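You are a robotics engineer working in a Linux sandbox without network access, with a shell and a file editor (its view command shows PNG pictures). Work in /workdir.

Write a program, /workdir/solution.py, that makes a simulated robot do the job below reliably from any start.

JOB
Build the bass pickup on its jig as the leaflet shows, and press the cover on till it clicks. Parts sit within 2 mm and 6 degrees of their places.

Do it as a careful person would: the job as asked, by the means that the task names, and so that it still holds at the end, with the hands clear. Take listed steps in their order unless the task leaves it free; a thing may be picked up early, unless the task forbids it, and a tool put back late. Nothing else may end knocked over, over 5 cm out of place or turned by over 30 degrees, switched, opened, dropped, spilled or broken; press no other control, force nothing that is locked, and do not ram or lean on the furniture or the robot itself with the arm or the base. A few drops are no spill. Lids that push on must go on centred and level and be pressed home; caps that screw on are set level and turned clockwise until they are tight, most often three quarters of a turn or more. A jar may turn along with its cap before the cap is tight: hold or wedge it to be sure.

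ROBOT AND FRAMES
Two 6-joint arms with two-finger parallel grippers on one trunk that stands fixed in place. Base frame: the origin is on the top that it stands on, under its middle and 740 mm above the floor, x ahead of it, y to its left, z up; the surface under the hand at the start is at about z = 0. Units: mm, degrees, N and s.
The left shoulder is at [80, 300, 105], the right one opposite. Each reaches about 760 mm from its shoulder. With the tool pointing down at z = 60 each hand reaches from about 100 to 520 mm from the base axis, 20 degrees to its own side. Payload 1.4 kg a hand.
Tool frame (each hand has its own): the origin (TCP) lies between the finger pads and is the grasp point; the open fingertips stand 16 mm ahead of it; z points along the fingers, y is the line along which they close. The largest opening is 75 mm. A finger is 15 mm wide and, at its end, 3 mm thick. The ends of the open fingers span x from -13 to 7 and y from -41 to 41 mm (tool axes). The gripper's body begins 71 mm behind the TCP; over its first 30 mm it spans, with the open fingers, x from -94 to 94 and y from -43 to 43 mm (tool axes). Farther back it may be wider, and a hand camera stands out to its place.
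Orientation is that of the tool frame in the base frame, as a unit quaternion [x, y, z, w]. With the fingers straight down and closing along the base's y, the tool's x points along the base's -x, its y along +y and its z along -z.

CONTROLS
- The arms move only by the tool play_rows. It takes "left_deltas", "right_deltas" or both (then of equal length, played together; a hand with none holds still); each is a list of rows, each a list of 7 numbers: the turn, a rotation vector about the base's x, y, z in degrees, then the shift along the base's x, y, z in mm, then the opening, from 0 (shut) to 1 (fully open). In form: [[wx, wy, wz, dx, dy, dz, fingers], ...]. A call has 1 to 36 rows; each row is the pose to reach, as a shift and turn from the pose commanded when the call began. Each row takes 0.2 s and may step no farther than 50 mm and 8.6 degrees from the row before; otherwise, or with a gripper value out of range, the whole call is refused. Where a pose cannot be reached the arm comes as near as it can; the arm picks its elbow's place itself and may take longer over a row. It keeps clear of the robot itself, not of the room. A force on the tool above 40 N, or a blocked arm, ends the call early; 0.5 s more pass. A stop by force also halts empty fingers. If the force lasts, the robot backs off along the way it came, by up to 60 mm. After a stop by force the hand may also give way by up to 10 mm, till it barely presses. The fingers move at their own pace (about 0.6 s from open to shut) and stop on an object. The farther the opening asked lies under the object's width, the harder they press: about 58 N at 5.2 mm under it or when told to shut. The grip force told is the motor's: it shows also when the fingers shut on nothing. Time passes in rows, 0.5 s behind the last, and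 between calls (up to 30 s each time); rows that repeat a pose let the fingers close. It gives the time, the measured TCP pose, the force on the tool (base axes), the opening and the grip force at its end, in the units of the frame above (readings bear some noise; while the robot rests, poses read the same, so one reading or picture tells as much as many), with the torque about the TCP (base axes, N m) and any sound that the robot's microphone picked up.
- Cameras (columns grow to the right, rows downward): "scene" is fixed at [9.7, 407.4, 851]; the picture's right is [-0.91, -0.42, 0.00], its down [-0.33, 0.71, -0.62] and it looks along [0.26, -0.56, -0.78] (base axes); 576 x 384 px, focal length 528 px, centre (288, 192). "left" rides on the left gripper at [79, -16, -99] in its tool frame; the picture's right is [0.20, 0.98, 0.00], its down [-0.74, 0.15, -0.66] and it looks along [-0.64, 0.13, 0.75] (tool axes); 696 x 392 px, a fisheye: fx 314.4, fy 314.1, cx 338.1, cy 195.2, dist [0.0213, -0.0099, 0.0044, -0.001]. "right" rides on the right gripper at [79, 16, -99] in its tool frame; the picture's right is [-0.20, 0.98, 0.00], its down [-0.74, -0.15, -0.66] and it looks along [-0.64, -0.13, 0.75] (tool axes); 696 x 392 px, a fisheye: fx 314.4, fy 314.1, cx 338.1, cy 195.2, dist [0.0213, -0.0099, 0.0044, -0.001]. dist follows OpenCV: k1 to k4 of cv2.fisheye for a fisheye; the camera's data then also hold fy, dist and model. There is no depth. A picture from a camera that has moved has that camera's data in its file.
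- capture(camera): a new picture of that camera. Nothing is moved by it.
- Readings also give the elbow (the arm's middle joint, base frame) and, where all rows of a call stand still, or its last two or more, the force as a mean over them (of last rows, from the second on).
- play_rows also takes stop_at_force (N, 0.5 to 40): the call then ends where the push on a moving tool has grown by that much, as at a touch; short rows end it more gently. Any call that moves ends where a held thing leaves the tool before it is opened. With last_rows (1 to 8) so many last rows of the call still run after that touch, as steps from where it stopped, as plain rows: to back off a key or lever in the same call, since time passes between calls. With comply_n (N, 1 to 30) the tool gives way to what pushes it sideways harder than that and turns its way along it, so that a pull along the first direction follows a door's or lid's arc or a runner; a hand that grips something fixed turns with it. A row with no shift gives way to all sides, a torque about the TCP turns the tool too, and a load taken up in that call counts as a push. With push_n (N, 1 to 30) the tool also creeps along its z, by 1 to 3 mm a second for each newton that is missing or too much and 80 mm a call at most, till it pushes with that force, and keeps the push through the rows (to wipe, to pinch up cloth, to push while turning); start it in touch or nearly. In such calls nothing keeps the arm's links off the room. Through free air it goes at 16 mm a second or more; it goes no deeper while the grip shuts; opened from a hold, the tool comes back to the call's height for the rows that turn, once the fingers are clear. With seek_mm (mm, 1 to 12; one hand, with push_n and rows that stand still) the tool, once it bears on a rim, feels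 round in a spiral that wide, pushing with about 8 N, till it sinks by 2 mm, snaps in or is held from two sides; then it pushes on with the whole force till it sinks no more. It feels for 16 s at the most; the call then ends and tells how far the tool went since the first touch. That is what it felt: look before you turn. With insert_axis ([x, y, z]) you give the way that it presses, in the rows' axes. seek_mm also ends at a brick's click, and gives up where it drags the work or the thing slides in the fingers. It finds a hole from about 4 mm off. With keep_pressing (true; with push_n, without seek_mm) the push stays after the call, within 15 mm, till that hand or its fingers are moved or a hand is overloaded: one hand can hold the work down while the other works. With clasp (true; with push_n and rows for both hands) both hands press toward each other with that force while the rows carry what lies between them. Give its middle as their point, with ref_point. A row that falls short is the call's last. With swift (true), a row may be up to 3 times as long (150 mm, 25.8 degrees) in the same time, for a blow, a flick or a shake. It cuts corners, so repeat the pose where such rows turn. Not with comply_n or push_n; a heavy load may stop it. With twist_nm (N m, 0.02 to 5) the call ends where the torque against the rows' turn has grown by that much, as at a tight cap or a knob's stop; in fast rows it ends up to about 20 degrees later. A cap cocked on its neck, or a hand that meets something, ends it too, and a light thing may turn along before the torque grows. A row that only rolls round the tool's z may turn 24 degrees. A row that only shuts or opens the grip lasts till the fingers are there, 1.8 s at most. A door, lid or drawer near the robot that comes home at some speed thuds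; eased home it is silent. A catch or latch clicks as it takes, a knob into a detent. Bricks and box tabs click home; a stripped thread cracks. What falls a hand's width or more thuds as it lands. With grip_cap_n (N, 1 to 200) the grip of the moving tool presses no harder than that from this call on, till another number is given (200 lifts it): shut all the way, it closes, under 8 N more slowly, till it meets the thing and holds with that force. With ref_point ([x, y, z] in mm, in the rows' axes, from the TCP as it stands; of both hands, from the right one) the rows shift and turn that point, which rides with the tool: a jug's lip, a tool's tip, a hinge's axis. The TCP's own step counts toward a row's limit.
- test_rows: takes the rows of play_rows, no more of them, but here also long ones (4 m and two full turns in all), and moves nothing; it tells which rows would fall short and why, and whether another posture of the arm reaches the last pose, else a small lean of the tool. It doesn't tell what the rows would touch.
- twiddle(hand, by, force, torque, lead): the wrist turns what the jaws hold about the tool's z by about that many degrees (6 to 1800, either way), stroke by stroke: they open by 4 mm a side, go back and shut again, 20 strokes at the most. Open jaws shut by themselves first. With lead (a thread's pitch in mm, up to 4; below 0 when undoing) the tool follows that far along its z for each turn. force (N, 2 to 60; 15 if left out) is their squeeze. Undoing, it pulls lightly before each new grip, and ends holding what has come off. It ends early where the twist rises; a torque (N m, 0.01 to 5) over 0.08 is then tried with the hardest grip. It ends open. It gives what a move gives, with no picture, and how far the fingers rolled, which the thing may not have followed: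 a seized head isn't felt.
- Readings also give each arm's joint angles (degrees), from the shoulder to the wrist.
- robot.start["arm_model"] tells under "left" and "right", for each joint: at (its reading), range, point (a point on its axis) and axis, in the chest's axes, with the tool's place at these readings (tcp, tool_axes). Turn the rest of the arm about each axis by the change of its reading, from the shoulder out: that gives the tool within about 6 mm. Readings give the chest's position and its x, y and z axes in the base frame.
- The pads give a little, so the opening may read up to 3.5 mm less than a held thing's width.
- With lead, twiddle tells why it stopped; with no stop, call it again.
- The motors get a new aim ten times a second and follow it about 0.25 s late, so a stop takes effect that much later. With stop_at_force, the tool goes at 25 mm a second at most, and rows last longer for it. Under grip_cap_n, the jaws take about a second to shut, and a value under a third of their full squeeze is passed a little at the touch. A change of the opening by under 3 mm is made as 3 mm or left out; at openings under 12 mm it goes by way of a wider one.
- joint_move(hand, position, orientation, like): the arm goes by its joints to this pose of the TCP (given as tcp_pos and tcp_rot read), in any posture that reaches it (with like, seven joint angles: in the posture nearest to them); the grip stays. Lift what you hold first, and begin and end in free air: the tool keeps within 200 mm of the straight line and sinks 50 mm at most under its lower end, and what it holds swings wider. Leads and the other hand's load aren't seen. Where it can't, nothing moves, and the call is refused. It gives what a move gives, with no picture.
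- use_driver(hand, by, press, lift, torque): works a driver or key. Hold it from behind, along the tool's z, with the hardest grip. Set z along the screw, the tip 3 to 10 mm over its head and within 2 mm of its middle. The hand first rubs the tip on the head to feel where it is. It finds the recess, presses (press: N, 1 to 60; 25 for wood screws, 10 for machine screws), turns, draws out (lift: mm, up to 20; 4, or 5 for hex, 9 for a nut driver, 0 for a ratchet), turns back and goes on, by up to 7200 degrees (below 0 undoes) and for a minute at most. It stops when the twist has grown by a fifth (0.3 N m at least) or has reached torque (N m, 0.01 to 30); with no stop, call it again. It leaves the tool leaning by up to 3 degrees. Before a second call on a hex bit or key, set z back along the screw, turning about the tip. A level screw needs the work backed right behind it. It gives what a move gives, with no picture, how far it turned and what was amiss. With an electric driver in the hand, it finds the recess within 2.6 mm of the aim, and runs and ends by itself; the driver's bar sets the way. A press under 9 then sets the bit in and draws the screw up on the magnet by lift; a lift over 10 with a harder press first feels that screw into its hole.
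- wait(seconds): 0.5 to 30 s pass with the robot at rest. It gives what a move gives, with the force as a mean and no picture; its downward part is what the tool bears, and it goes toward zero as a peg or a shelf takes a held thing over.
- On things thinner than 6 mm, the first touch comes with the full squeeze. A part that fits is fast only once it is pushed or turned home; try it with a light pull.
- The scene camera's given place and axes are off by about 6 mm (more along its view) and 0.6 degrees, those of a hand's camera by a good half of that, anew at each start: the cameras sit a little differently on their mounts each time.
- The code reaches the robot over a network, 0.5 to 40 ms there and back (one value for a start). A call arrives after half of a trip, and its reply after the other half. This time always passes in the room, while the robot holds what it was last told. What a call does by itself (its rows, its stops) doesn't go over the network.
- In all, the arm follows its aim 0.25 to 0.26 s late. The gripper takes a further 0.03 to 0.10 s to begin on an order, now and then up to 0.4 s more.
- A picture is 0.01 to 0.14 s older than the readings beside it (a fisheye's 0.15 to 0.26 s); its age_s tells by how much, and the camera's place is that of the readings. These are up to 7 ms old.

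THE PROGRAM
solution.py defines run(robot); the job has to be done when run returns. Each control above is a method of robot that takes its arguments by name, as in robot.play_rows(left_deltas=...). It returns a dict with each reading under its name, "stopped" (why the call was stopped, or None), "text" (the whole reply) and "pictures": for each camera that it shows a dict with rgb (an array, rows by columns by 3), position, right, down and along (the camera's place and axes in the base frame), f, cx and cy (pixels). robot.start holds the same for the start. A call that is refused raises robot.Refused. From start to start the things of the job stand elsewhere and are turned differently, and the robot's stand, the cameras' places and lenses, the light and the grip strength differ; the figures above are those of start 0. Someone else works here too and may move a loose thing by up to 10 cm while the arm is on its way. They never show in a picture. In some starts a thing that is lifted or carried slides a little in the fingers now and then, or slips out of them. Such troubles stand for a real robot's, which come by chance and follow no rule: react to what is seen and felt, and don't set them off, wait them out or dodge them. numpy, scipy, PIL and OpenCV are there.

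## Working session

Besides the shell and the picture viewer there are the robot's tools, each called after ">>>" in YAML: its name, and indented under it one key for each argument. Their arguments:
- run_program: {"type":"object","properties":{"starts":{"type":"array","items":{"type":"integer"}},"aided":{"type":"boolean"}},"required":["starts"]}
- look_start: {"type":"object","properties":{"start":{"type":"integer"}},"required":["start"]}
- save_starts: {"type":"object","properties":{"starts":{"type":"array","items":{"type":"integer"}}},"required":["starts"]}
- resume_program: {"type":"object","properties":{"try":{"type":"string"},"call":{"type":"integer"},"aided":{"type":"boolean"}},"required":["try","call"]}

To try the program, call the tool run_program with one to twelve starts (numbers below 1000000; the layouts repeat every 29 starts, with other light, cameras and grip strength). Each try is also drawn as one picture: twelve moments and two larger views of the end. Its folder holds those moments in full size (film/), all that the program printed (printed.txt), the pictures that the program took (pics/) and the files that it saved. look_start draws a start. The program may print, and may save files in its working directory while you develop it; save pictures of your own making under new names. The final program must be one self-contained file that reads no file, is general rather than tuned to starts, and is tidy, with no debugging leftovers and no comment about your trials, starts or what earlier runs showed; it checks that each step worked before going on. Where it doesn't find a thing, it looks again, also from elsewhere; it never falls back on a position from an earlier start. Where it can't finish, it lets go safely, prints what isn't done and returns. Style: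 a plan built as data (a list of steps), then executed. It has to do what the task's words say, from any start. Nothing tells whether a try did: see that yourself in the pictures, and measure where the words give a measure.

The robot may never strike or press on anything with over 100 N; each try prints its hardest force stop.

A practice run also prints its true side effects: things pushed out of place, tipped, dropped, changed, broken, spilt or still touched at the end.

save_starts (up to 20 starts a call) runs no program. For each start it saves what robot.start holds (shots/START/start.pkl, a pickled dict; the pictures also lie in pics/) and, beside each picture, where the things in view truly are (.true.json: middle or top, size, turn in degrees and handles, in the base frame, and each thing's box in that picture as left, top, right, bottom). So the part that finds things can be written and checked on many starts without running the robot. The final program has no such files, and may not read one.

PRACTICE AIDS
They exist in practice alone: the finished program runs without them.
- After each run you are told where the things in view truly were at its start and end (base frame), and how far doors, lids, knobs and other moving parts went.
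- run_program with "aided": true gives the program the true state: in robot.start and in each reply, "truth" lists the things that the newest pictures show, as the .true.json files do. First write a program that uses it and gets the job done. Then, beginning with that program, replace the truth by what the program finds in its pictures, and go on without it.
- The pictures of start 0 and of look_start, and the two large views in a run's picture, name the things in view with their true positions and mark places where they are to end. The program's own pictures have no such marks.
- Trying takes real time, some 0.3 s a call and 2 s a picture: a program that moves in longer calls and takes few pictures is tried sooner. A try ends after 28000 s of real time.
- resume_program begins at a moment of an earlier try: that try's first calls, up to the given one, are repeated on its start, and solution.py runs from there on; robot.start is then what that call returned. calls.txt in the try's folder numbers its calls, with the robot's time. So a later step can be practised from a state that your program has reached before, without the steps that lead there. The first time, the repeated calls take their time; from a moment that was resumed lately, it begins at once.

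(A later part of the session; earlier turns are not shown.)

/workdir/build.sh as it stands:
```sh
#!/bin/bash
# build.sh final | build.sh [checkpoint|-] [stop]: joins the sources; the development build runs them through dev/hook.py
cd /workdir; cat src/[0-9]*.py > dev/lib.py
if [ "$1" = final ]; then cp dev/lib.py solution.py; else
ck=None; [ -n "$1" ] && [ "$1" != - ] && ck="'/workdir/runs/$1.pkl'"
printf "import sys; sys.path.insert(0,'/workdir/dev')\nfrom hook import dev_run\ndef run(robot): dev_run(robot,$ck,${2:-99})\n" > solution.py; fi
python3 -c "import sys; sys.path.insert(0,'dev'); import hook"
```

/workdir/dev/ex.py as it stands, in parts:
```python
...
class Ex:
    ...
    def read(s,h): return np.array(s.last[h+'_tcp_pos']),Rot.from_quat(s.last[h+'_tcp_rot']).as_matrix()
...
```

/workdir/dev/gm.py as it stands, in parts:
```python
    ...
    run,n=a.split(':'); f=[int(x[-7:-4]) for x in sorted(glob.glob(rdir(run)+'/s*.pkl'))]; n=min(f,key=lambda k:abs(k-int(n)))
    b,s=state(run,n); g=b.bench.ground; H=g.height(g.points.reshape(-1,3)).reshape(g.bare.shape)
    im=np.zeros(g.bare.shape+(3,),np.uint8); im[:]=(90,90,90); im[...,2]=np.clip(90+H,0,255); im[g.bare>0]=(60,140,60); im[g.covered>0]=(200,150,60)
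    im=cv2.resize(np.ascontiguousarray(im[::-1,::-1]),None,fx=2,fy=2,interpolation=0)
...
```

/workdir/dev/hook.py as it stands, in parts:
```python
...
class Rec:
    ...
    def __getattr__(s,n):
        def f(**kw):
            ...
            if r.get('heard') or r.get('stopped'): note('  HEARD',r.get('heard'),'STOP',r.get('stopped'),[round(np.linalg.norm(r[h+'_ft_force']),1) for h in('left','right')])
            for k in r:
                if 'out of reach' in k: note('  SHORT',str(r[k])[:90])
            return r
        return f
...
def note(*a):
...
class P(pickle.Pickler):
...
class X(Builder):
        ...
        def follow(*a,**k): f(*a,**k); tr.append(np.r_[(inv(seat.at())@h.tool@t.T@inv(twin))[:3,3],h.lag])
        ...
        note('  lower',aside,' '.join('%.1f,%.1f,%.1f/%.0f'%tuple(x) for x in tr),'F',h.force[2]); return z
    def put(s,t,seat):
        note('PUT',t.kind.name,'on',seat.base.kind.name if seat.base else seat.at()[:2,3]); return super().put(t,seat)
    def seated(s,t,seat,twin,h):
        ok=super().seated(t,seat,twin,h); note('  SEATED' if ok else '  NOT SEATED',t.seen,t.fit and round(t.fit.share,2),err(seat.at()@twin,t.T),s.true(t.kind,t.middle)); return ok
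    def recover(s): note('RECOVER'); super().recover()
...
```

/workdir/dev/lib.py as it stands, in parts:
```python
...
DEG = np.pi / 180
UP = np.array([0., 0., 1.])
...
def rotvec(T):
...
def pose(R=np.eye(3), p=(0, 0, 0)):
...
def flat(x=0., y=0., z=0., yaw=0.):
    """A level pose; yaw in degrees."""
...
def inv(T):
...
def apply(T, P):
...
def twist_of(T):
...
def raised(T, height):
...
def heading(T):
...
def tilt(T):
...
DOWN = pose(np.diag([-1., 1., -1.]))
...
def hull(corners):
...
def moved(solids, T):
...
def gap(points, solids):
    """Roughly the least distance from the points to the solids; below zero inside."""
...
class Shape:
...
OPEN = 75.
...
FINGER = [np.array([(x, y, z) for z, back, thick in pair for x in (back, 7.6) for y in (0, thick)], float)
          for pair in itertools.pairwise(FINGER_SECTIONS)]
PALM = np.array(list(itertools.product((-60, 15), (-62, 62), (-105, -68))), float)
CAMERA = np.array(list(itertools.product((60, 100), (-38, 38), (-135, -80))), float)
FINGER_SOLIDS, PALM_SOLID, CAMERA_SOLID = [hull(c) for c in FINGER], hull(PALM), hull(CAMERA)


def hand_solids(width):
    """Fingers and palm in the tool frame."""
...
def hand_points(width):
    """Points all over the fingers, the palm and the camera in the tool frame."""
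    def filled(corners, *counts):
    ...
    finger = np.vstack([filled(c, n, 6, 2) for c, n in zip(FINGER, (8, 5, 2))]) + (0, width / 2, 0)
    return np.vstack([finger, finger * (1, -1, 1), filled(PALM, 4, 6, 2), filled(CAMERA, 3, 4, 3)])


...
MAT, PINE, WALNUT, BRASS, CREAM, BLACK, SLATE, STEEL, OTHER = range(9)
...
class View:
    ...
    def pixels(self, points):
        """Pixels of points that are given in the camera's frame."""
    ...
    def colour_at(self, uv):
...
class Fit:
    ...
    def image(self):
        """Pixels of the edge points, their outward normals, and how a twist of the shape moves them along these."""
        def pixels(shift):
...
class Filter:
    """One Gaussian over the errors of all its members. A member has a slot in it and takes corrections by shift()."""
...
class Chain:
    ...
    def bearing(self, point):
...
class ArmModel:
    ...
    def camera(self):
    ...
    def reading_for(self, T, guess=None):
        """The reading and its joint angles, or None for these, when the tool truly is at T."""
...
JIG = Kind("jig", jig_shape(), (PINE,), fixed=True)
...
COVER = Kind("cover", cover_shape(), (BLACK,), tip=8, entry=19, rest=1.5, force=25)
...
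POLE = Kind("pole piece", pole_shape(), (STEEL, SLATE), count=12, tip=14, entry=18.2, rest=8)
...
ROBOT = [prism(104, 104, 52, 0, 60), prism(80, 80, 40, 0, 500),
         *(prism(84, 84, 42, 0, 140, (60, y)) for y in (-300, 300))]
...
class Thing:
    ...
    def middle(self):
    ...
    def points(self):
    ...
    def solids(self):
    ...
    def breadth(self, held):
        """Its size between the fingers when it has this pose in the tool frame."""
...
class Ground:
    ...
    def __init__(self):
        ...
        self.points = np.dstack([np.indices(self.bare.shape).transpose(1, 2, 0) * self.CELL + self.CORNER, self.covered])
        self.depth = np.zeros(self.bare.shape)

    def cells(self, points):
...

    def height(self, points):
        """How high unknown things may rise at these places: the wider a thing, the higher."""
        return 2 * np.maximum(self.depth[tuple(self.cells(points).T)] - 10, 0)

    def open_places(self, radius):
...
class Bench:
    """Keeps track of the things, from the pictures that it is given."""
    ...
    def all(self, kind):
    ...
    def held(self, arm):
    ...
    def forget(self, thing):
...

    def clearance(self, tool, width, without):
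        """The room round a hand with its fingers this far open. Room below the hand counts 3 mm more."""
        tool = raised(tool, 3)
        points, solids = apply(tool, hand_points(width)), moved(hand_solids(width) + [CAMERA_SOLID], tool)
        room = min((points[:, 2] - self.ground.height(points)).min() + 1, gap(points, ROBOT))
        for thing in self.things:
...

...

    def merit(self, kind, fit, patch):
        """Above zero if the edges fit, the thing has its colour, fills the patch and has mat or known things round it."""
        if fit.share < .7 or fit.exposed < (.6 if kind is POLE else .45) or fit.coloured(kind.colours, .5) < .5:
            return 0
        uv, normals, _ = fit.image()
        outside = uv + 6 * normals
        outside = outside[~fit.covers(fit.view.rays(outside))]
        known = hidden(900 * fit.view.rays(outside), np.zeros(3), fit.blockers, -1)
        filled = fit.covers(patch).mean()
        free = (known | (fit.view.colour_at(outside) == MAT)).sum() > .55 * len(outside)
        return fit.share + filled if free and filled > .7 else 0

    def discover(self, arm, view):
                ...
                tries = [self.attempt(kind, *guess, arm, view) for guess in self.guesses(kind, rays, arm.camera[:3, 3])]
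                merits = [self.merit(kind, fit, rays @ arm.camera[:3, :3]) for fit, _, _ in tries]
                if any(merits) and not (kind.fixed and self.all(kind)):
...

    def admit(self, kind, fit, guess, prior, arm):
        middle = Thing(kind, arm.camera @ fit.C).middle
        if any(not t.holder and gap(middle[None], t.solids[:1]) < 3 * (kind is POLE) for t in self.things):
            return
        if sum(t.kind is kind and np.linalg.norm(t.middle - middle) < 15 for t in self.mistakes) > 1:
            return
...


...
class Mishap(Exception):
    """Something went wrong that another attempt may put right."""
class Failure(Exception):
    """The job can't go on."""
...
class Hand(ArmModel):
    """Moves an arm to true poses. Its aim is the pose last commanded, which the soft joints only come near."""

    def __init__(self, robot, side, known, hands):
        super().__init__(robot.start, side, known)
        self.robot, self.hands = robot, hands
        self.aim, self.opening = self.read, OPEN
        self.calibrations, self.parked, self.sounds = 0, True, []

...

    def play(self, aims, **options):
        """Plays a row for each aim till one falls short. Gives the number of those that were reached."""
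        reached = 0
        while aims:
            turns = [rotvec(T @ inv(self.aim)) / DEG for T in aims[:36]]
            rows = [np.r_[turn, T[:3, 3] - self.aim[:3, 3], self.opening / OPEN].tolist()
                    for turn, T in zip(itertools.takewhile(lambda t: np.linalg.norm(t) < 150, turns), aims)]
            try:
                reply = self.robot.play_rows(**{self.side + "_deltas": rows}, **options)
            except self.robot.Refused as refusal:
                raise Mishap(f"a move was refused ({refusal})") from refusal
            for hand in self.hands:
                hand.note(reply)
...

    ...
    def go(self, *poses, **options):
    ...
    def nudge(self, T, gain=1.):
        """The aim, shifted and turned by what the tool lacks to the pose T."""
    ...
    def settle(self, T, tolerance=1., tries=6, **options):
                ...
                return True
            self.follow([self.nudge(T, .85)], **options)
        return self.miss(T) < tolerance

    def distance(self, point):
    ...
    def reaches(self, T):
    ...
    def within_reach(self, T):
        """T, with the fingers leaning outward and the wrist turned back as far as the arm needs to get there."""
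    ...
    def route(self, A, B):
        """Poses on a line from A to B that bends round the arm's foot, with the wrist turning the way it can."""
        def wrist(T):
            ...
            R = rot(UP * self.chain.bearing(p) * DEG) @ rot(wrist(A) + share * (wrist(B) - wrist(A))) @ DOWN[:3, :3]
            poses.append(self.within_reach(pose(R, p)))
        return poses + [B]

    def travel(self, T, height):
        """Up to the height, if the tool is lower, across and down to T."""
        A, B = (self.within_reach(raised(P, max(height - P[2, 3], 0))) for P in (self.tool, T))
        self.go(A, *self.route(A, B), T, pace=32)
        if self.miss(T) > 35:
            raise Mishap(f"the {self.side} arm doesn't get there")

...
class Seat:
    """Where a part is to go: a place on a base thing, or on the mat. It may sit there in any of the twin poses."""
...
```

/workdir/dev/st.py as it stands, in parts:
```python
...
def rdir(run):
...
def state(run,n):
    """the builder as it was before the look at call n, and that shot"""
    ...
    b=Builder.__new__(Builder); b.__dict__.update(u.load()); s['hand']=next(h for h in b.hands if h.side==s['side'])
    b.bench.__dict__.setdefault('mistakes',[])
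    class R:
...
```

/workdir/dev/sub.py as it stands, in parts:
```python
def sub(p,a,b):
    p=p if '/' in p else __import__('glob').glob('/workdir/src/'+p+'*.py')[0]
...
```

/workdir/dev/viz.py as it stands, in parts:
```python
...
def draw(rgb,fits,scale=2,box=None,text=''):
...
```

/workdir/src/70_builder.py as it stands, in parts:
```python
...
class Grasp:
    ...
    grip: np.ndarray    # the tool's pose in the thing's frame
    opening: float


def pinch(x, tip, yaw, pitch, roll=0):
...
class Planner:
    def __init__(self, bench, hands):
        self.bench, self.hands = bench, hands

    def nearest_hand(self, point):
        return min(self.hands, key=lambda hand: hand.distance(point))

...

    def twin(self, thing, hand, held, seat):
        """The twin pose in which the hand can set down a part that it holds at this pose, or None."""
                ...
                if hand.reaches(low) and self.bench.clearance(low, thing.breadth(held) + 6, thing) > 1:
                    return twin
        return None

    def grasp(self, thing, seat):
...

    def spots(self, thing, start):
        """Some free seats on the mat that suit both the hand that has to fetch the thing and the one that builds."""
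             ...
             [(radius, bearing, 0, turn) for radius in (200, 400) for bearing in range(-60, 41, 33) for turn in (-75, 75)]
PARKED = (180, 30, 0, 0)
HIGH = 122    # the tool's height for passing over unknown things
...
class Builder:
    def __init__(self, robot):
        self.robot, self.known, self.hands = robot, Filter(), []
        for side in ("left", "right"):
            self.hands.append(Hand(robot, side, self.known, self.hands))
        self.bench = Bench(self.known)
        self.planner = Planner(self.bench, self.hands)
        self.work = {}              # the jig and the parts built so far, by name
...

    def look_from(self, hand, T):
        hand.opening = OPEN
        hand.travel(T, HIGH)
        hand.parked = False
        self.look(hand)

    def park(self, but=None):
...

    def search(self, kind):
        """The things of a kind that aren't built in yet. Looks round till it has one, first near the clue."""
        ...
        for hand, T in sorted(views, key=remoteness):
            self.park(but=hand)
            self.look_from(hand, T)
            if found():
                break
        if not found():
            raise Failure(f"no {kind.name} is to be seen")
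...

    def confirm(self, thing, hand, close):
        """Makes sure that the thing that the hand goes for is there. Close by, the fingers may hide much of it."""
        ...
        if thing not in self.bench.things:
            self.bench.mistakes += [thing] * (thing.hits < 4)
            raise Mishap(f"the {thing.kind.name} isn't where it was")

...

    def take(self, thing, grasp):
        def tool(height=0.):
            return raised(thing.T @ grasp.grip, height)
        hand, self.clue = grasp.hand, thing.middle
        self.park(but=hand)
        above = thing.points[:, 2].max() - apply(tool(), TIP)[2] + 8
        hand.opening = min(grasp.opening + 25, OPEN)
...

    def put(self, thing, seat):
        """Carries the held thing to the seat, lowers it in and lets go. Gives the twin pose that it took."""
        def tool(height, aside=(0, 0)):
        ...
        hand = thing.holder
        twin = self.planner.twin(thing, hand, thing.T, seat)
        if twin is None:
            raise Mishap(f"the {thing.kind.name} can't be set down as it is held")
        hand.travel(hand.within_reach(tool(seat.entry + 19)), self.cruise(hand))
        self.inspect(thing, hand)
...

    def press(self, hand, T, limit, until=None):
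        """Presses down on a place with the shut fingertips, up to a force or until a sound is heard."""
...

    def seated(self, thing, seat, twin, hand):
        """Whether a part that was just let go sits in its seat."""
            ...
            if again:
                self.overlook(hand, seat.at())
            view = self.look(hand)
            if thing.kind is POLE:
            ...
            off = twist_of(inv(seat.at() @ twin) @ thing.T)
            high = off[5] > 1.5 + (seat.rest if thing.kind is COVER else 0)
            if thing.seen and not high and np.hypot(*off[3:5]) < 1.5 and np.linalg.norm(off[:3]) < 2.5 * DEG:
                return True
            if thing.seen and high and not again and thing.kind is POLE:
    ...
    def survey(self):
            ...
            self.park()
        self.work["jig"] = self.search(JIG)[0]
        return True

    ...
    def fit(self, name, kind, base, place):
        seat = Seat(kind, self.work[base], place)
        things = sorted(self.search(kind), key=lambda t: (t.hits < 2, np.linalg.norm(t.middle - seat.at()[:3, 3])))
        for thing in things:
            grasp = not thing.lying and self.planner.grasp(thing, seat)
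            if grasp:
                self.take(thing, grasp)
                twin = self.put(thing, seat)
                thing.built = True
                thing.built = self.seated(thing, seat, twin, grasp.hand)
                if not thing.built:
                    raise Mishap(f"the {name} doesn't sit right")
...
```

```bash
cd /workdir; cat > tmp/e.py <<'E'
import sys; sys.path.insert(0,'dev')
from sub import sub
sub('20','''CAMERA = np.array(list(itertools.product((60, 100), (-38, 38), (-135, -80))), float)
FINGER_SOLIDS, PALM_SOLID, CAMERA_SOLID = [hull(c) for c in FINGER], hull(PALM), hull(CAMERA)
''','''BODY = np.array(list(itertools.product((-94, 60), (-43, 43), (-101, -71))), float)
CAMERA = np.array(list(itertools.product((60, 100), (-38, 38), (-135, -80))), float)
FINGER_SOLIDS, PALM_SOLID = [hull(c) for c in FINGER], hull(PALM)
''')
sub('20','''    """Points all over the fingers, the palm and the camera in the tool frame."""''','''    """Points all over the hand and its camera in the tool frame."""''')
sub('20','''filled(PALM, 4, 6, 2), filled(CAMERA, 3, 4, 3)])''','''filled(PALM, 4, 6, 2), filled(BODY, 7, 4, 2),
                      filled(CAMERA, 3, 4, 3)])''')
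sub('50','''        self.depth = np.zeros(self.bare.shape)
''','''        self.depth, self.wall = np.zeros((2, *self.bare.shape))
''')
sub('50','''    def height(self, points):
        """How high unknown things may rise at these places: the wider a thing, the higher."""
        return 2 * np.maximum(self.depth[tuple(self.cells(points).T)] - 10, 0)
''','''    def find_walls(self):
        """Wide unknown things, such as a leaflet, are taken to rise steeply behind their near edge."""
        _, labels = cv2.connectedComponents((self.depth > 12).astype(np.uint8))
        wide = cv2.dilate(np.isin(labels, labels[self.depth > 70]).astype(np.uint8), np.ones((7, 7), np.uint8))
        x = self.points[..., 0]
        edge = np.maximum.accumulate(np.where(wide & (self.depth > 0), -np.inf, x))
        self.wall = cv2.dilate(np.where(edge > 150, x - edge, 0), np.ones((1, 9), np.uint8))

    def wall_room(self, points):
        """How far the points may go on toward the walls, up to 12 mm."""
        behind = [self.wall[tuple(self.cells(points + (ahead, 0, 0)).T)] for ahead in (0, 4, 8, 12)]
        return 4 * np.all(3.5 * np.array(behind) <= np.maximum(points[:, 2], 0), 1).sum() - 4

    def room(self, points):
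        """The room between the points and unknown things. The wider such a thing is, the higher it may rise."""
        height = 2 * np.maximum(self.depth[tuple(self.cells(points).T)] - 10, 0)
        return min((points[:, 2] - height).min() + 1, self.wall_room(points) / 4)
''')
sub('50','''moved(hand_solids(width) + [CAMERA_SOLID], tool)
        room = min((points[:, 2] - self.ground.height(points)).min() + 1, gap(points, ROBOT))''','''moved(hand_solids(width), tool)
        room = min(self.ground.room(points), gap(points, ROBOT))''')
sub('50','''        """The room round a hand with its fingers this far open. Room below the hand counts 3 mm more."""''','''        """The room, up to 3 mm, round a hand with its fingers this far open. Room below the hand counts 3 mm more."""''')
sub('50','def clearance(self, tool, width, without):','def clearance(self, tool, width, without=None):')
sub('50','''        if any(not t.holder and gap(middle[None], t.solids[:1]) < 3 * (kind is POLE) for t in self.things):
            return
''','''        solids = ROBOT + [t.solids[0] for t in self.things if not t.holder]
        if gap(middle[None], solids) < 3 * (kind is POLE) or self.ground.wall_room(middle[None] * (1, 1, 0) + 40 * UP) < 0:
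            return
''')

sub('60','''    def __init__(self, robot, side, known, hands):
        super().__init__(robot.start, side, known)
        self.robot, self.hands = robot, hands
''','''    def __init__(self, robot, side, bench, hands):
        super().__init__(robot.start, side, bench.known)
        self.robot, self.ground, self.hands = robot, bench.ground, hands
''')
sub('60','''    def play(self, aims, **options):
        """Plays a row for each aim till one falls short. Gives the number of those that were reached."""
        reached = 0
        while aims:
            turns = [rotvec(T @ inv(self.aim)) / DEG for T in aims[:36]]
            rows = [np.r_[turn, T[:3, 3] - self.aim[:3, 3], self.opening / OPEN].tolist()
                    for turn, T in zip(itertools.takewhile(lambda t: np.linalg.norm(t) < 150, turns), aims)]
            try:
                reply = self.robot.play_rows(**{self.side + "_deltas": rows}, **options)
            except self.robot.Refused as refusal:
                raise Mishap(f"a move was refused ({refusal})") from refusal
''','''    def row(self, aim):
        return np.r_[rotvec(aim @ inv(self.aim)) / DEG, (aim - self.aim)[:3, 3], self.opening / OPEN].tolist()

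    def send(self, control, rows, **options):
        try:
            return control(**{self.side + "_deltas": rows}, **options)
        except self.robot.Refused as refusal:
            raise Mishap(f"a move was refused ({refusal})") from refusal

    def play(self, aims, **options):
        """Plays a row for each aim till one falls short. Gives the number of those that were reached."""
        reached = 0
        while aims:
            rows = list(itertools.takewhile(lambda row: np.linalg.norm(row[:3]) < 150, map(self.row, aims[:36])))
            reply = self.send(self.robot.play_rows, rows, **options)
''')
sub('60','''            self.follow([self.nudge(T, .85)], **options)
''','''            aim = self.nudge(T, .85)
            if np.linalg.norm((aim - self.reading_for(T, self.q)[0])[:3, 3]) > 20:
                self.follow([self.read])
                raise Mishap(f"something is in the way of the {self.side} hand")
            self.follow([aim], **options)
''')
sub('60','''        """Poses on a line from A to B that bends round the arm's foot, with the wrist turning the way it can."""''','''        """Poses on a line from A to B that bends round the arm's foot and walls, with the wrist turning as it can."""''')
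sub('60','''            poses.append(self.within_reach(pose(R, p)))
''','''            T = self.within_reach(pose(R, p))
            shifted = (flat(-back) @ T for back in range(0, 90, 10))
            poses.append(next((S for S in shifted if self.ground.wall_room(apply(S, hand_points(OPEN))) > 4), T))
''')
sub('60','''    def travel(self, T, height):
        """Up to the height, if the tool is lower, across and down to T."""
        A, B = (self.within_reach(raised(P, max(height - P[2, 3], 0))) for P in (self.tool, T))
        self.go(A, *self.route(A, B), T, pace=32)
''','''    def way(self, T, height):
        """Up to the height, if the tool is lower, across and down to T."""
        A, B = (self.within_reach(raised(P, max(height - P[2, 3], 0))) for P in (self.tool, T))
        return [A, *self.route(A, B), T]

    def gets_to(self, T):
        """Asks the robot whether the arm, which has to keep clear of the robot itself, can go to T and a little lower."""
        poses = self.way(T, T[2, 3] + 30)[::-3][::-1] + [raised(T, -3)]
        reply = self.send(self.robot.test_rows, [self.row(self.reading_for(P)[0]) for P in poses])
        short = re.search(r"fall short: row [^(]*?(\\d+) \\(", reply["text"])
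        return not short or int(short[1]) < len(poses) - 1

    def travel(self, T, height):
        self.go(*self.way(T, height), pace=32)
''')

sub('70','''    opening: float
''','''    opening: float
    goal: np.ndarray    # the tool's pose at the seat
''')
sub('70','''        self.bench, self.hands = bench, hands

    def nearest_hand''','''        self.bench, self.hands = bench, hands
        self.setbacks = []    # the tool's poses in grasps that came to nothing

    def nearest_hand''')
a=open('src/70_builder.py').read()
i=a.index('    def twin(self'); j=a.index('    def spots(self')
a=a[:i]+'''    def twins(self, thing, hand, held, seat):
        """The twin poses in which the hand can set down a part that it holds at this pose, each with the tool's pose."""
        options = [(twin, seat.at(seat.rest) @ twin @ inv(held)) for twin in seat.twins]
        for twin, low in sorted(options, key=lambda option: abs(hand.twist(option[1]))):
            high = raised(low, seat.entry + 6 - seat.rest)
            if low[2, 2] < -.55 and abs(hand.twist(low)) < 125 and hand.reaches(high) and hand.reaches(low):
                if self.bench.clearance(low, thing.breadth(held) + 6, thing) > 1:
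                    yield twin, low

    def cost(self, thing, hand, tool):
        alike = sum(np.linalg.norm(twist_of(inv(T) @ tool) * (50, 50, 50, 1, 1, 1)) < 25 for T in self.setbacks)
        return hand.distance(thing.middle) / 40 + (hand.twist(tool) / 35) ** 2 + 20 * alike

    def grasps(self, thing, seat):
        """The grasps that bring the thing to the seat: the handiest first, and last those with little room."""
        options = [(cost + self.cost(thing, hand, thing.T @ grip), hand, grip, square)
                   for hand in self.hands if max(hand.distance(thing.middle), hand.distance(seat.at()[:3, 3])) < 625
                   for cost, grip, square in self.grips(thing, hand, seat) if abs(hand.twist(thing.T @ grip)) < 125]
        narrow = []
        for _, hand, grip, square in sorted(options, key=lambda option: option[0]):
            tool = thing.T @ grip
            if not (hand.reaches(raised(tool, 12)) and hand.reaches(tool)):
                continue
            openings = np.minimum(thing.breadth(inv(square)) + (13, 7), OPEN)
            room, opening = max((self.bench.clearance(tool, w, thing), w) for w in openings)
            for _, goal in itertools.islice(self.twins(thing, hand, inv(square), seat), int(room > .5)):
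                if room < 3:
                    narrow.append((room, Grasp(hand, grip, opening, goal)))
                else:
                    yield Grasp(hand, grip, opening, goal)
        yield from (grasp for _, grasp in sorted(narrow, key=lambda option: -option[0]))

'''+a[j:]
open('src/70_builder.py','w').write(a)
sub('70','''        self.robot, self.known, self.hands = robot, Filter(), []
        for side in ("left", "right"):
            self.hands.append(Hand(robot, side, self.known, self.hands))
        self.bench = Bench(self.known)
''','''        self.robot, self.bench, self.hands = robot, Bench(Filter()), []
        for side in ("left", "right"):
            self.hands.append(Hand(robot, side, self.bench, self.hands))
''')
sub('70','PARKED = (180, 30, 0, 0)','PARKED = (190, 50, 0, 0)')
sub('70','''    def look_from(self, hand, T):
        hand.opening = OPEN
        hand.travel(T, HIGH)
        hand.parked = False
        self.look(hand)
''','''    def look_from(self, hand, T, height=HIGH):
        hand.opening = OPEN
        hand.travel(T, HIGH if hand.parked else height)
        hand.parked = False
        self.look(hand)

    def is_free(self, hand, T):
        """Whether the open hand can go to T without meeting anything."""
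        if self.bench.clearance(T, OPEN) < 3 or not hand.reaches(T):
            return False
        self.park(but=hand)
        return hand.gets_to(T)

    def overlook(self, hand, place):
        """Looks at a place from above, if the hand gets there."""
        over = flat(*place[:2], 0, hand.chain.bearing(place))
        for back, turn, pitch in itertools.product((10, 50, -30), (0, -45, 45, -90, 90), (0, -20)):
            T = hand.within_reach(over @ flat(yaw=turn) @ pinch(-back, 75, 0, pitch))
            if self.is_free(hand, T):
                return self.look_from(hand, T, self.cruise(hand))
''')
sub('70','''            self.park(but=hand)
            self.look_from(hand, T)
            if found():
                break
''','''            if not found() and self.is_free(hand, T):
                self.look_from(hand, T)
''')
sub('70','''    def take(self, thing, grasp):
        def tool(height=0.):
            return raised(thing.T @ grasp.grip, height)
        hand, self.clue = grasp.hand, thing.middle
        self.park(but=hand)
''','''    def choose_grasp(self, thing, seat):
        for grasp in itertools.islice(self.planner.grasps(thing, seat), 40):
            self.park(but=grasp.hand)
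            if grasp.hand.gets_to(thing.T @ grasp.grip) and grasp.hand.gets_to(grasp.goal):
                return grasp
        return None

    def choose_twin(self, thing, seat):
        twins = self.planner.twins(thing, thing.holder, thing.T, seat)
        return next((twin for twin, goal in twins if thing.holder.gets_to(goal)), None)

    def move(self, thing, seat):
        """Takes the thing to the seat. Gives the hand and the twin pose, or None if there is no way to hold it."""
        grasp = self.choose_grasp(thing, seat)
        if not grasp:
            return None
        self.planner.setbacks.append(thing.T @ grasp.grip)
        self.take(thing, grasp)
        twin = self.choose_twin(thing, seat)
        if twin is None:
            raise Mishap(f"the {thing.kind.name} can't be set down as it is held")
        self.put(thing, seat, twin)
        self.planner.setbacks.pop()
        return grasp.hand, twin

    def take(self, thing, grasp):
        def tool(height=0.):
            return raised(thing.T @ grasp.grip, height)
        hand, self.clue = grasp.hand, thing.middle
        hand.sounds.clear()
''')
sub('70','''    def put(self, thing, seat):
        """Carries the held thing to the seat, lowers it in and lets go. Gives the twin pose that it took."""''','''    def put(self, thing, seat, twin):
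        """Carries the held thing to the seat, lowers it in and lets go."""''')
sub('70','''        twin = self.planner.twin(thing, hand, thing.T, seat)
        if twin is None:
            raise Mishap(f"the {thing.kind.name} can't be set down as it is held")
        hand.travel(''','''        hand.travel(''')
a=open('src/70_builder.py').read()
i=a.index('        return twin\n\n    def lay_down'); j=a.index('    def press(self')
a=a[:i]+'''        if not seat.base:
            if thing.kind is POLE:
                self.bench.forget(thing)
            self.overlook(hand, self.clue)

    def set_aside(self, things):
        """Moves one of the things to a handy, free place."""
        if not any(self.move(t, seat) for t in things for seat in self.planner.resting_places(t, t.middle)):
            self.bench.forget(things[0])
            raise Mishap(f"no hand gets at the {things[0].kind.name}")

    def put_away(self, thing):
        for seat in self.planner.resting_places(thing, self.clue):
            twin = self.choose_twin(thing, seat)
            if twin is not None:
                return self.put(thing, seat, twin)
        raise Failure(f"there is no place for the {thing.kind.name}")

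    def recover(self):
        """Empties the hands after a mishap and has a look at the place."""
        for hand in self.hands:
            thing = self.bench.held(hand)
            if thing:
                self.clue = apply(hand.tool, thing.middle)
                if self.holds(thing, hand):
                    self.put_away(thing)
                    continue
                self.bench.forget(thing)
            if not hand.parked:
                self.overlook(hand, self.clue)

'''+a[j:]
open('src/70_builder.py','w').write(a)
sub('70','''                self.overlook(hand, seat.at())
''','''                self.overlook(hand, seat.at()[:3, 3])
''')
sub('70','''            high = off[5] > 1.5 + (seat.rest if thing.kind is COVER else 0)
            if thing.seen and not high and np.hypot(*off[3:5]) < 1.5 and np.linalg.norm(off[:3]) < 2.5 * DEG:
''','''            height, lean = (4.2, 6) if thing.kind is COVER else (1.5, 2.5)
            high = off[5] > height
            if thing.seen and not high and np.hypot(*off[3:5]) < 1.5 and np.linalg.norm(off[:3]) < lean * DEG:
''')
sub('70','''        self.work["jig"] = self.search(JIG)[0]
''','''        self.bench.ground.find_walls()
        self.work["jig"] = self.search(JIG)[0]
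''')
sub('70','''            grasp = not thing.lying and self.planner.grasp(thing, seat)
            if grasp:
                self.take(thing, grasp)
                twin = self.put(thing, seat)
                thing.built = True
                thing.built = self.seated(thing, seat, twin, grasp.hand)
''','''            outcome = not thing.lying and self.move(thing, seat)
            if outcome:
                thing.built = True
                thing.built = self.seated(thing, seat, *outcome)
''')
sub('70','def seated(self, thing, seat, twin, hand):','def seated(self, thing, seat, hand, twin):')
sub('dev/hook.py','''def put(s,t,seat):
        note('PUT',t.kind.name,'on',seat.base.kind.name if seat.base else seat.at()[:2,3]); return super().put(t,seat)
    def seated(s,t,seat,twin,h):
        ok=super().seated(t,seat,twin,h);''','''def put(s,t,seat,twin):
        note('PUT',t.kind.name,'on',seat.base.kind.name if seat.base else seat.at()[:2,3]); return super().put(t,seat,twin)
    def seated(s,t,seat,h,twin):
        ok=super().seated(t,seat,h,twin);''')
sub('dev/hook.py','''            for k in r:
                if 'out of reach' in k: note('  SHORT',str(r[k])[:90])''','''            for k in r:
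                if 'out of reach' in k: note('  SHORT',str(r[k])[:90])
                if 'fall short' in k: note('  TEST',len(kw.get('left_deltas') or kw['right_deltas']),str(r[k])[:90])''')
sub('dev/st.py',"b.bench.__dict__.setdefault('mistakes',[])","b.bench.__dict__.setdefault('mistakes',[]); g=b.bench.ground; g.__dict__.setdefault('wall',0*g.depth); b.planner.__dict__.setdefault('setbacks',[]); [h.__dict__.setdefault('ground',g) for h in b.hands]")
sub('dev/gm.py',"H=g.height(g.points.reshape(-1,3)).reshape(g.bare.shape)","g.wall.any() or g.find_walls(); H=3.5*g.wall")
sub('dev/gm.py',"im[...,2]=np.clip(90+H,0,255); im[g.bare>0]=(60,140,60); im[g.covered>0]=(200,150,60)","im[g.bare>0]=(60,140,60); im[g.covered>0]=(200,150,60); im[...,2]=np.clip(90+H+60*(H>0),0,255)")
E
python3 tmp/e.py && ./build.sh && cd dev && python3 gm.py 15_2:338 15_6:500 15_20:60 15_17:60 && python3 -c "
import cv2; a=cv2.imread('/workdir/tmp/a.png'); cv2.imwrite('/workdir/tmp/a.png',cv2.resize(a,None,fx=.7,fy=.7,interpolation=3))"
```

```text
(no output)
```

View /workdir/tmp/a.png

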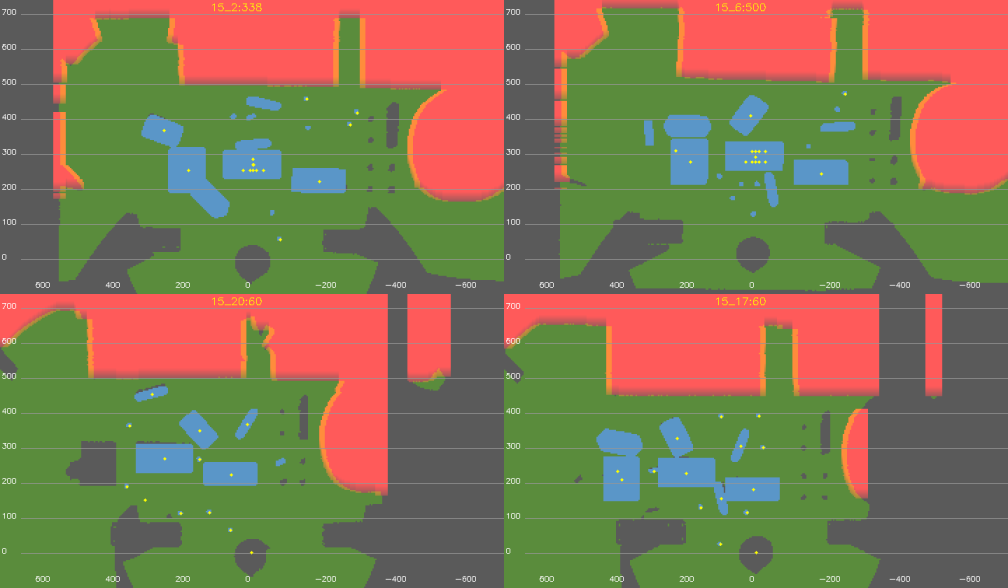

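```bash
cd /workdir; cat > tmp/e.py <<'E'
import sys; sys.path.insert(0,'dev')
from sub import sub
sub('50','''    def find_walls(self):
        """Wide unknown things, such as a leaflet, are taken to rise steeply behind their near edge."""''','''    def find_walls(self, beyond):
        """Wide unknown things beyond this x, such as a leaflet, are taken to rise steeply behind their near edge."""''')
sub('50','''np.where(wide & (self.depth > 0), -np.inf, x))
        self.wall = cv2.dilate(np.where(edge > 150, x - edge, 0), np.ones((1, 9), np.uint8))''','''np.where(wide & (self.depth > 0) & (x > beyond), -np.inf, x))
        self.wall = cv2.dilate(x - edge, np.ones((1, 9), np.uint8))''')
sub('70','self.bench.ground.find_walls()','self.bench.ground.find_walls(self.robot.start["left_tcp_pos"][0] + 20)')
sub('dev/gm.py','g.find_walls()','g.find_walls(420)')
E
python3 tmp/e.py && ./build.sh && cat > dev/pg.py <<'E'
# pg.py run:n ... : first grasps for each loose pole
from st import *
import itertools
for a in sys.argv[1:]:
    run,n=a.split(':'); f=[int(x[-7:-4]) for x in sorted(glob.glob(rdir(run)+'/s*.pkl'))]; n=min(f,key=lambda k:abs(k-int(n)))
    b,s=state(run,n); b.bench.ground.wall.any() or b.bench.ground.find_walls(420)
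    seat=Seat(POLE,b.bench.all(JIG)[0],flat(9.5,15,22.9)); print(a)
    for t in b.bench.all(POLE):
        if t.built or t.holder or t.lying: continue
        t0=time.time(); G=list(itertools.islice(b.planner.grasps(t,seat),3))
        print('  ',t.middle.round(),[f"{g.hand.side[0]} tw{g.hand.twist(t.T@g.grip):.0f} p{tilt(g.grip@DOWN):.0f} w{g.opening:.0f} c{b.bench.clearance(t.T@g.grip,g.opening,t):.1f}" for g in G],round(time.time()-t0,1))
E
cd dev; python3 pg.py 15_2:300 15_6:470 15_17:200 15_20:60
```

```text
15_2:300
   [ 55. -81.  11.] ['r tw-79 p15 w22 c3.0', 'l tw-40 p15 w22 c3.0', 'l tw99 p15 w22 c3.0'] 0.9
   [ 372. -162.   11.] ['r tw-0 p0 w22 c3.0', 'r tw20 p0 w22 c3.0', 'r tw-20 p0 w22 c3.0'] 0.1
   [ 384. -281.   11.] ['r tw-0 p0 w22 c3.0', 'r tw20 p0 w22 c3.0', 'r tw-20 p0 w22 c3.0'] 0.1
   [ 418. -301.   11.] ['r tw20 p0 w22 c3.0', 'r tw40 p0 w22 c3.0', 'r tw60 p0 w22 c3.0'] 0.1
   [ 457. -157.   11.] ['r tw0 p30 w22 c3.0', 'r tw-20 p30 w22 c3.0', 'r tw20 p30 w22 c3.0'] 0.6
15_6:470
   [ 472. -255.   11.] ['r tw0 p30 w22 c3.0', 'r tw20 p30 w22 c3.0', 'r tw41 p30 w22 c3.0'] 0.5
15_17:200
   [390.  99.  11.] ['l tw-60 p0 w22 c3.0', 'l tw-80 p0 w22 c3.0', 'l tw-60 p10 w22 c3.0'] 0.3
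   [ 25. 102.  11.] ['l tw0 p20 w22 c3.0', 'l tw-21 p20 w22 c3.0', 'l tw99 p15 w22 c3.0'] 1.4
   [115.  26.  11.] ['l tw0 p0 w22 c3.0', 'l tw-20 p0 w22 c3.0', 'l tw20 p0 w22 c3.0'] 0.1
   [300. -21.  11.] ['l tw-0 p0 w22 c3.0', 'l tw20 p0 w22 c3.0', 'l tw-20 p0 w22 c3.0'] 0.3
   [391.  -8.  11.] ['l tw-40 p0 w22 c3.0', 'l tw-60 p0 w22 c3.0', 'l tw-40 p10 w22 c3.0'] 0.8
   [127. 266.  11.] ['r tw20 p38 w22 c3.0'] 1.1
15_20:60
   [363. 349.  11.] ['l tw-0 p0 w22 c3.0', 'l tw20 p0 w22 c3.0', 'l tw-20 p0 w22 c3.0'] 0.1
   [151. 306.  11.] [] 1.0
   [189. 357.  11.] ['l tw40 p0 w22 c3.0', 'l tw-40 p0 w22 c3.0', 'l tw60 p0 w22 c3.0'] 0.1
   [266. 149.  11.] ['l tw-0 p0 w22 c3.0', 'l tw20 p0 w22 c3.0', 'l tw-20 p0 w16 c3.0'] 0.1
   [112. 203.  11.] ['l tw60 p0 w22 c3.0', 'l tw-60 p0 w22 c3.0', 'l tw80 p0 w22 c3.0'] 0.1
   [115. 122.  11.] ['l tw-0 p0 w22 c3.0', 'l tw20 p0 w22 c3.0', 'l tw-20 p0 w22 c3.0'] 0.1
   [65. 61. 11.] ['l tw-41 p30 w22 c3.0', 'l tw-62 p30 w22 c3.0', 'l tw0 p38 w22 c3.0'] 1.1
```

```bash
cd /workdir/dev; cat > ../tmp/q.py <<'E'
import sys; sys.path.insert(0,'/workdir/dev')
from st import *
f=[int(x[-7:-4]) for x in sorted(glob.glob(rdir('15_20')+'/s*.pkl'))]; b,s=state('15_20',min(f,key=lambda k:abs(k-60))); b.bench.ground.find_walls(420)
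t=min(b.bench.all(POLE),key=lambda t:np.linalg.norm(t.middle-(151,306,11))); h=b.hands[0]
print((h.chain.limits/DEG).round().tolist())
for pitch in (0,15,30,45):
  for turn in (-60,-40,40,60):
    T=t.T@pinch(0,14,h.chain.bearing(t.middle)-heading(t.T)+turn,pitch); q=h.reading_for(T)[1]
    P=apply(raised(T,3),hand_points(22))
    print(pitch,turn,h.reaches(T),None if q is None else (q/DEG).round(),round(b.bench.ground.room(P),1),round(gap(P,ROBOT),1),round(b.bench.clearance(T,22,t),1))
h=b.hands[1]
for pitch in (-38,-45,-52,-60):
    T=t.T@pinch(0,14,h.chain.bearing(t.middle)-heading(t.T),pitch); q=h.reading_for(T)[1]; print(pitch,h.reaches(T),None if q is None else (q/DEG).round(),round(b.bench.clearance(T,22,t),1))
E
python3 ../tmp/q.py
```

```text
[[-143.0, 168.0], [-83.0, 113.0], [26.0, 170.0], [-85.0, 85.0], [7.0, 173.0], [-111.0, 111.0]]
0 -60 True [ 15. -34. 150.  63.  91. -41.] 3.0 -7.4 -7.4
0 -40 True [  9. -31. 149.  61.  91. -27.] 3.0 -23.8 -23.8
0 40 True [-16. -31. 148.  61.  91.  28.] 3.0 -24.0 -24.0
0 60 True [-22. -34. 150.  62.  91.  42.] 3.0 -7.8 -7.8
15 -60 True [ 26. -17. 145.  63.  98. -29.] 3.0 -5.0 -5.0
15 -40 True [ 16. -13. 142.  63.  96. -19.] 3.0 -7.8 -7.8
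15 40 True [-23. -13. 142.  63.  86.  21.] 3.0 -7.8 -7.8
15 60 True [-33. -17. 145.  63.  84.  31.] 3.0 -5.5 -5.5
30 -60 True [ 32.   0. 139.  67. 103. -21.] 3.0 5.3 3.0
30 -40 True [ 20.   4. 136.  68.  99. -14.] 3.0 9.9 3.0
30 40 True [-27.   5. 135.  68.  83.  16.] 3.0 10.5 3.0
30 60 True [-39.   1. 139.  67.  80.  23.] 3.0 5.2 3.0
45 -60 True [ 36.  17. 133.  71. 106. -15.] 3.0 20.5 -2.2
45 -40 True [ 22.  21. 129.  73. 101. -10.] 3.0 27.8 -2.2
45 40 True [-29.  21. 129.  74.  81.  12.] -20.8 27.7 -20.8
45 60 True [-42.  17. 133.  71.  77.  17.] -26.0 20.5 -26.0
-38 True [81. 54. 49. 34. 89.  3.] -14.7
-45 True [81. 47. 66. 17. 89.  3.] -15.1
-52 True [81. 42. 79.  2. 90.  3.] -13.5
-60 True [ 81.  40.  90. -15.  90.   3.] -14.5
```

```bash
cd /workdir; python3 - <<'E'
import sys; sys.path.insert(0,'dev')
from sub import sub
sub('70','(0, -10, -20, -30, -38, 15)','(0, -10, -20, -30, -38, -45, 15, 30)')
E
./build.sh; for s in 20 17 11 8 6 2; do echo "== $s"; grep -o -E '^[0-9]+ |\+pole@[-0-9,]+t[0-9]+' runs/015_start$s/dev.txt | grep -B1 pole | grep -v '^--' | tr '\n' ' ' | cut -c1-700; echo; done
```

```text
== 20
27  +pole@270,-84,5t90 240  +pole@198,-171,5t90 274  +pole@248,233,47t90 461  +pole@200,-102,5t90 489  +pole@257,-151,5t90 501  +pole@194,-84,5t90 582  +pole@337,-87,5t90 590  +pole@204,-83,5t90 619  +pole@253,-145,5t90 669  +pole@264,-97,5t90 712  +pole@441,-146,5t90 738  +pole@341,-85,5t90 

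== 17
7  +pole@234,290,5t90 

== 11
5  +pole@327,114,5t90 31  +pole@270,-135,5t90 77  +pole@320,243,31t90 259  +pole@409,-125,5t90 495  +pole@228,48,5t90 

== 8

== 6
5  +pole@306,223,10t90 1054  +pole@53,206,5t90 

== 2
1  +pole@405,6,5t90 5  +pole@270,228,10t90 508  +pole@433,-398,5t90 
```

```bash
cd /workdir/dev; cat > pl.py <<'E'
# pl.py run pattern: crops of all admitted things whose log entry matches
from st import *
ims=[]; R=26
for d in sorted(glob.glob(f'/workdir/runs/{int(sys.argv[1]):03d}_start*')):
  run=f"{sys.argv[1]}_{d.split('start')[1]}"
  for l in open(d+'/dev.txt'):
    for m in re.finditer(r'\+\w+@([-\d,]+)(t\d+)?',l):
      if not re.search(sys.argv[2],m[0]): continue
      n=int(l.split()[0]); at=np.array(eval(m[1]),float)
      b,s=state(run,n); h=s['hand']; v=b.look(h); t=min(b.bench.things,key=lambda t:np.linalg.norm(t.middle-at)); ok=np.linalg.norm(t.middle-at)<12 and t.hits==1
      p=apply(inv(h.camera),at); c=v.pixels(p); box=(max(696-c[0]-R,0),max(392-c[1]-R,0),2*R,2*R); k=60/R
      pad=lambda im:cv2.copyMakeBorder(im[:120,:120],0,120-im[:120].shape[0],0,120-im[:,:120].shape[1],0)
      ims.append(np.vstack([pad(draw(s['pic']['rgb'],[t.fit] if ok else [],k,box,f"{d.split('start')[1]}:{n} {t.fit.share*100 if ok else 0:.0f}")),pad(draw(PAL[v.colours],[],k,box))]))
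sheet(ims[:33],min(11,len(ims)))
E
python3 pl.py 15 'pole.*t90'
```

```text
(no output)
```

View /workdir/tmp/a.png

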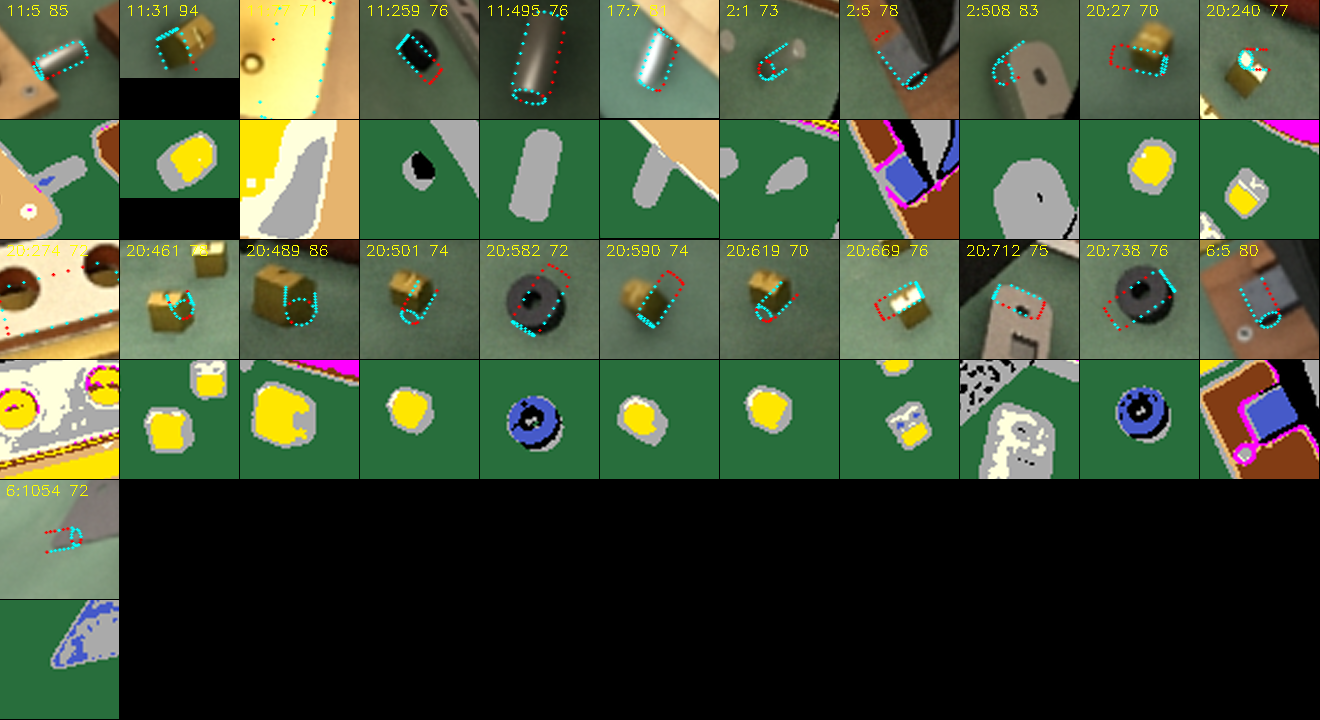

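```bash
cd /workdir; cat > tmp/e.py <<'E'
import sys; sys.path.insert(0,'dev')
from sub import sub
sub('50','''    def merit(self, kind, fit, patch):''','''    def merit(self, kind, fit, patch, lying):''')
sub('50','''            return 0
        uv, normals, _ = fit.image()
''','''            return 0
        if lying:
            axis = fit.view.colour_at(fit.view.pixels(apply(fit.C, np.outer(np.linspace(2, 20, 10), UP))))
            if np.mean((axis == STEEL) + .6 * (axis == SLATE)) < .75:
                return 0
        uv, normals, _ = fit.image()
''')
sub('50','.sum() > .55 * len(outside)','.sum() > (.8 if lying else .55) * len(outside)')
sub('50','[self.merit(kind, fit, rays @ arm.camera[:3, :3]) for fit, _, _ in tries]','[self.merit(kind, fit, rays @ arm.camera[:3, :3], tilt(T) > 45) for fit, T, _ in tries]')
a=open('src/70_builder.py').read()
i=a.index('    def search(self'); j=a.index('    def confirm(self')
a=a[:i]+'''    def found(self, kind):
        """The things of a kind that have been seen twice and aren't built in. Without one, takes second looks."""
        for _ in range(kind.count + 1):
            things = [t for t in self.bench.all(kind) if not t.built]
            if not things or max(t.hits for t in things) > 1:
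                return [t for t in things if t.hits > 1]
            self.overlook(self.planner.nearest_hand(things[0].middle), things[0].middle)
            if things[0].hits < 2:
                self.bench.dismiss(things[0])
        return []

    def search(self, kind):
        """Looks round till it has found things of a kind, first near the clue."""
        def remoteness(option):
            return np.linalg.norm((apply(option[1], (-50, 0, 0)) - self.clue)[:2]) + 100 * option[0].parked
        things = self.found(kind)
        views = [] if things else [(hand, self.viewpoint(hand, *v)) for hand in self.hands for v in MORE_VIEWS + VIEWS]
        for hand, T in sorted(views, key=remoteness):
            if not things and self.is_free(hand, T):
                self.look_from(hand, T)
                things = self.found(kind)
        if not things:
            raise Failure(f"no {kind.name} is to be seen")
        return things

'''+a[j:]
open('src/70_builder.py','w').write(a)
sub('50','''    def clearance(self''','''    def dismiss(self, thing):
        self.mistakes.append(thing)
        if thing in self.things:
            self.forget(thing)

    def clearance(self''')
sub('70','''            self.bench.mistakes += [thing] * (thing.hits < 4)
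''','''            if thing.hits < 4:
                self.bench.dismiss(thing)
''')
sub('70','key=lambda t: (t.hits < 2, np.linalg.norm(t.middle - seat.at()[:3, 3])))','key=lambda t: np.linalg.norm(t.middle - seat.at()[:3, 3]))')
E
python3 tmp/e.py && ./build.sh && cd dev && python3 pl.py 15 'pole.*t90'; python3 -c "
import cv2; a=cv2.imread('/workdir/tmp/a.png'); cv2.imwrite('/workdir/tmp/a.png',np.vstack([a[:120],a[240:360]]) if (np:=__import__('numpy')) else 0)"
```

```text
(no output)
```

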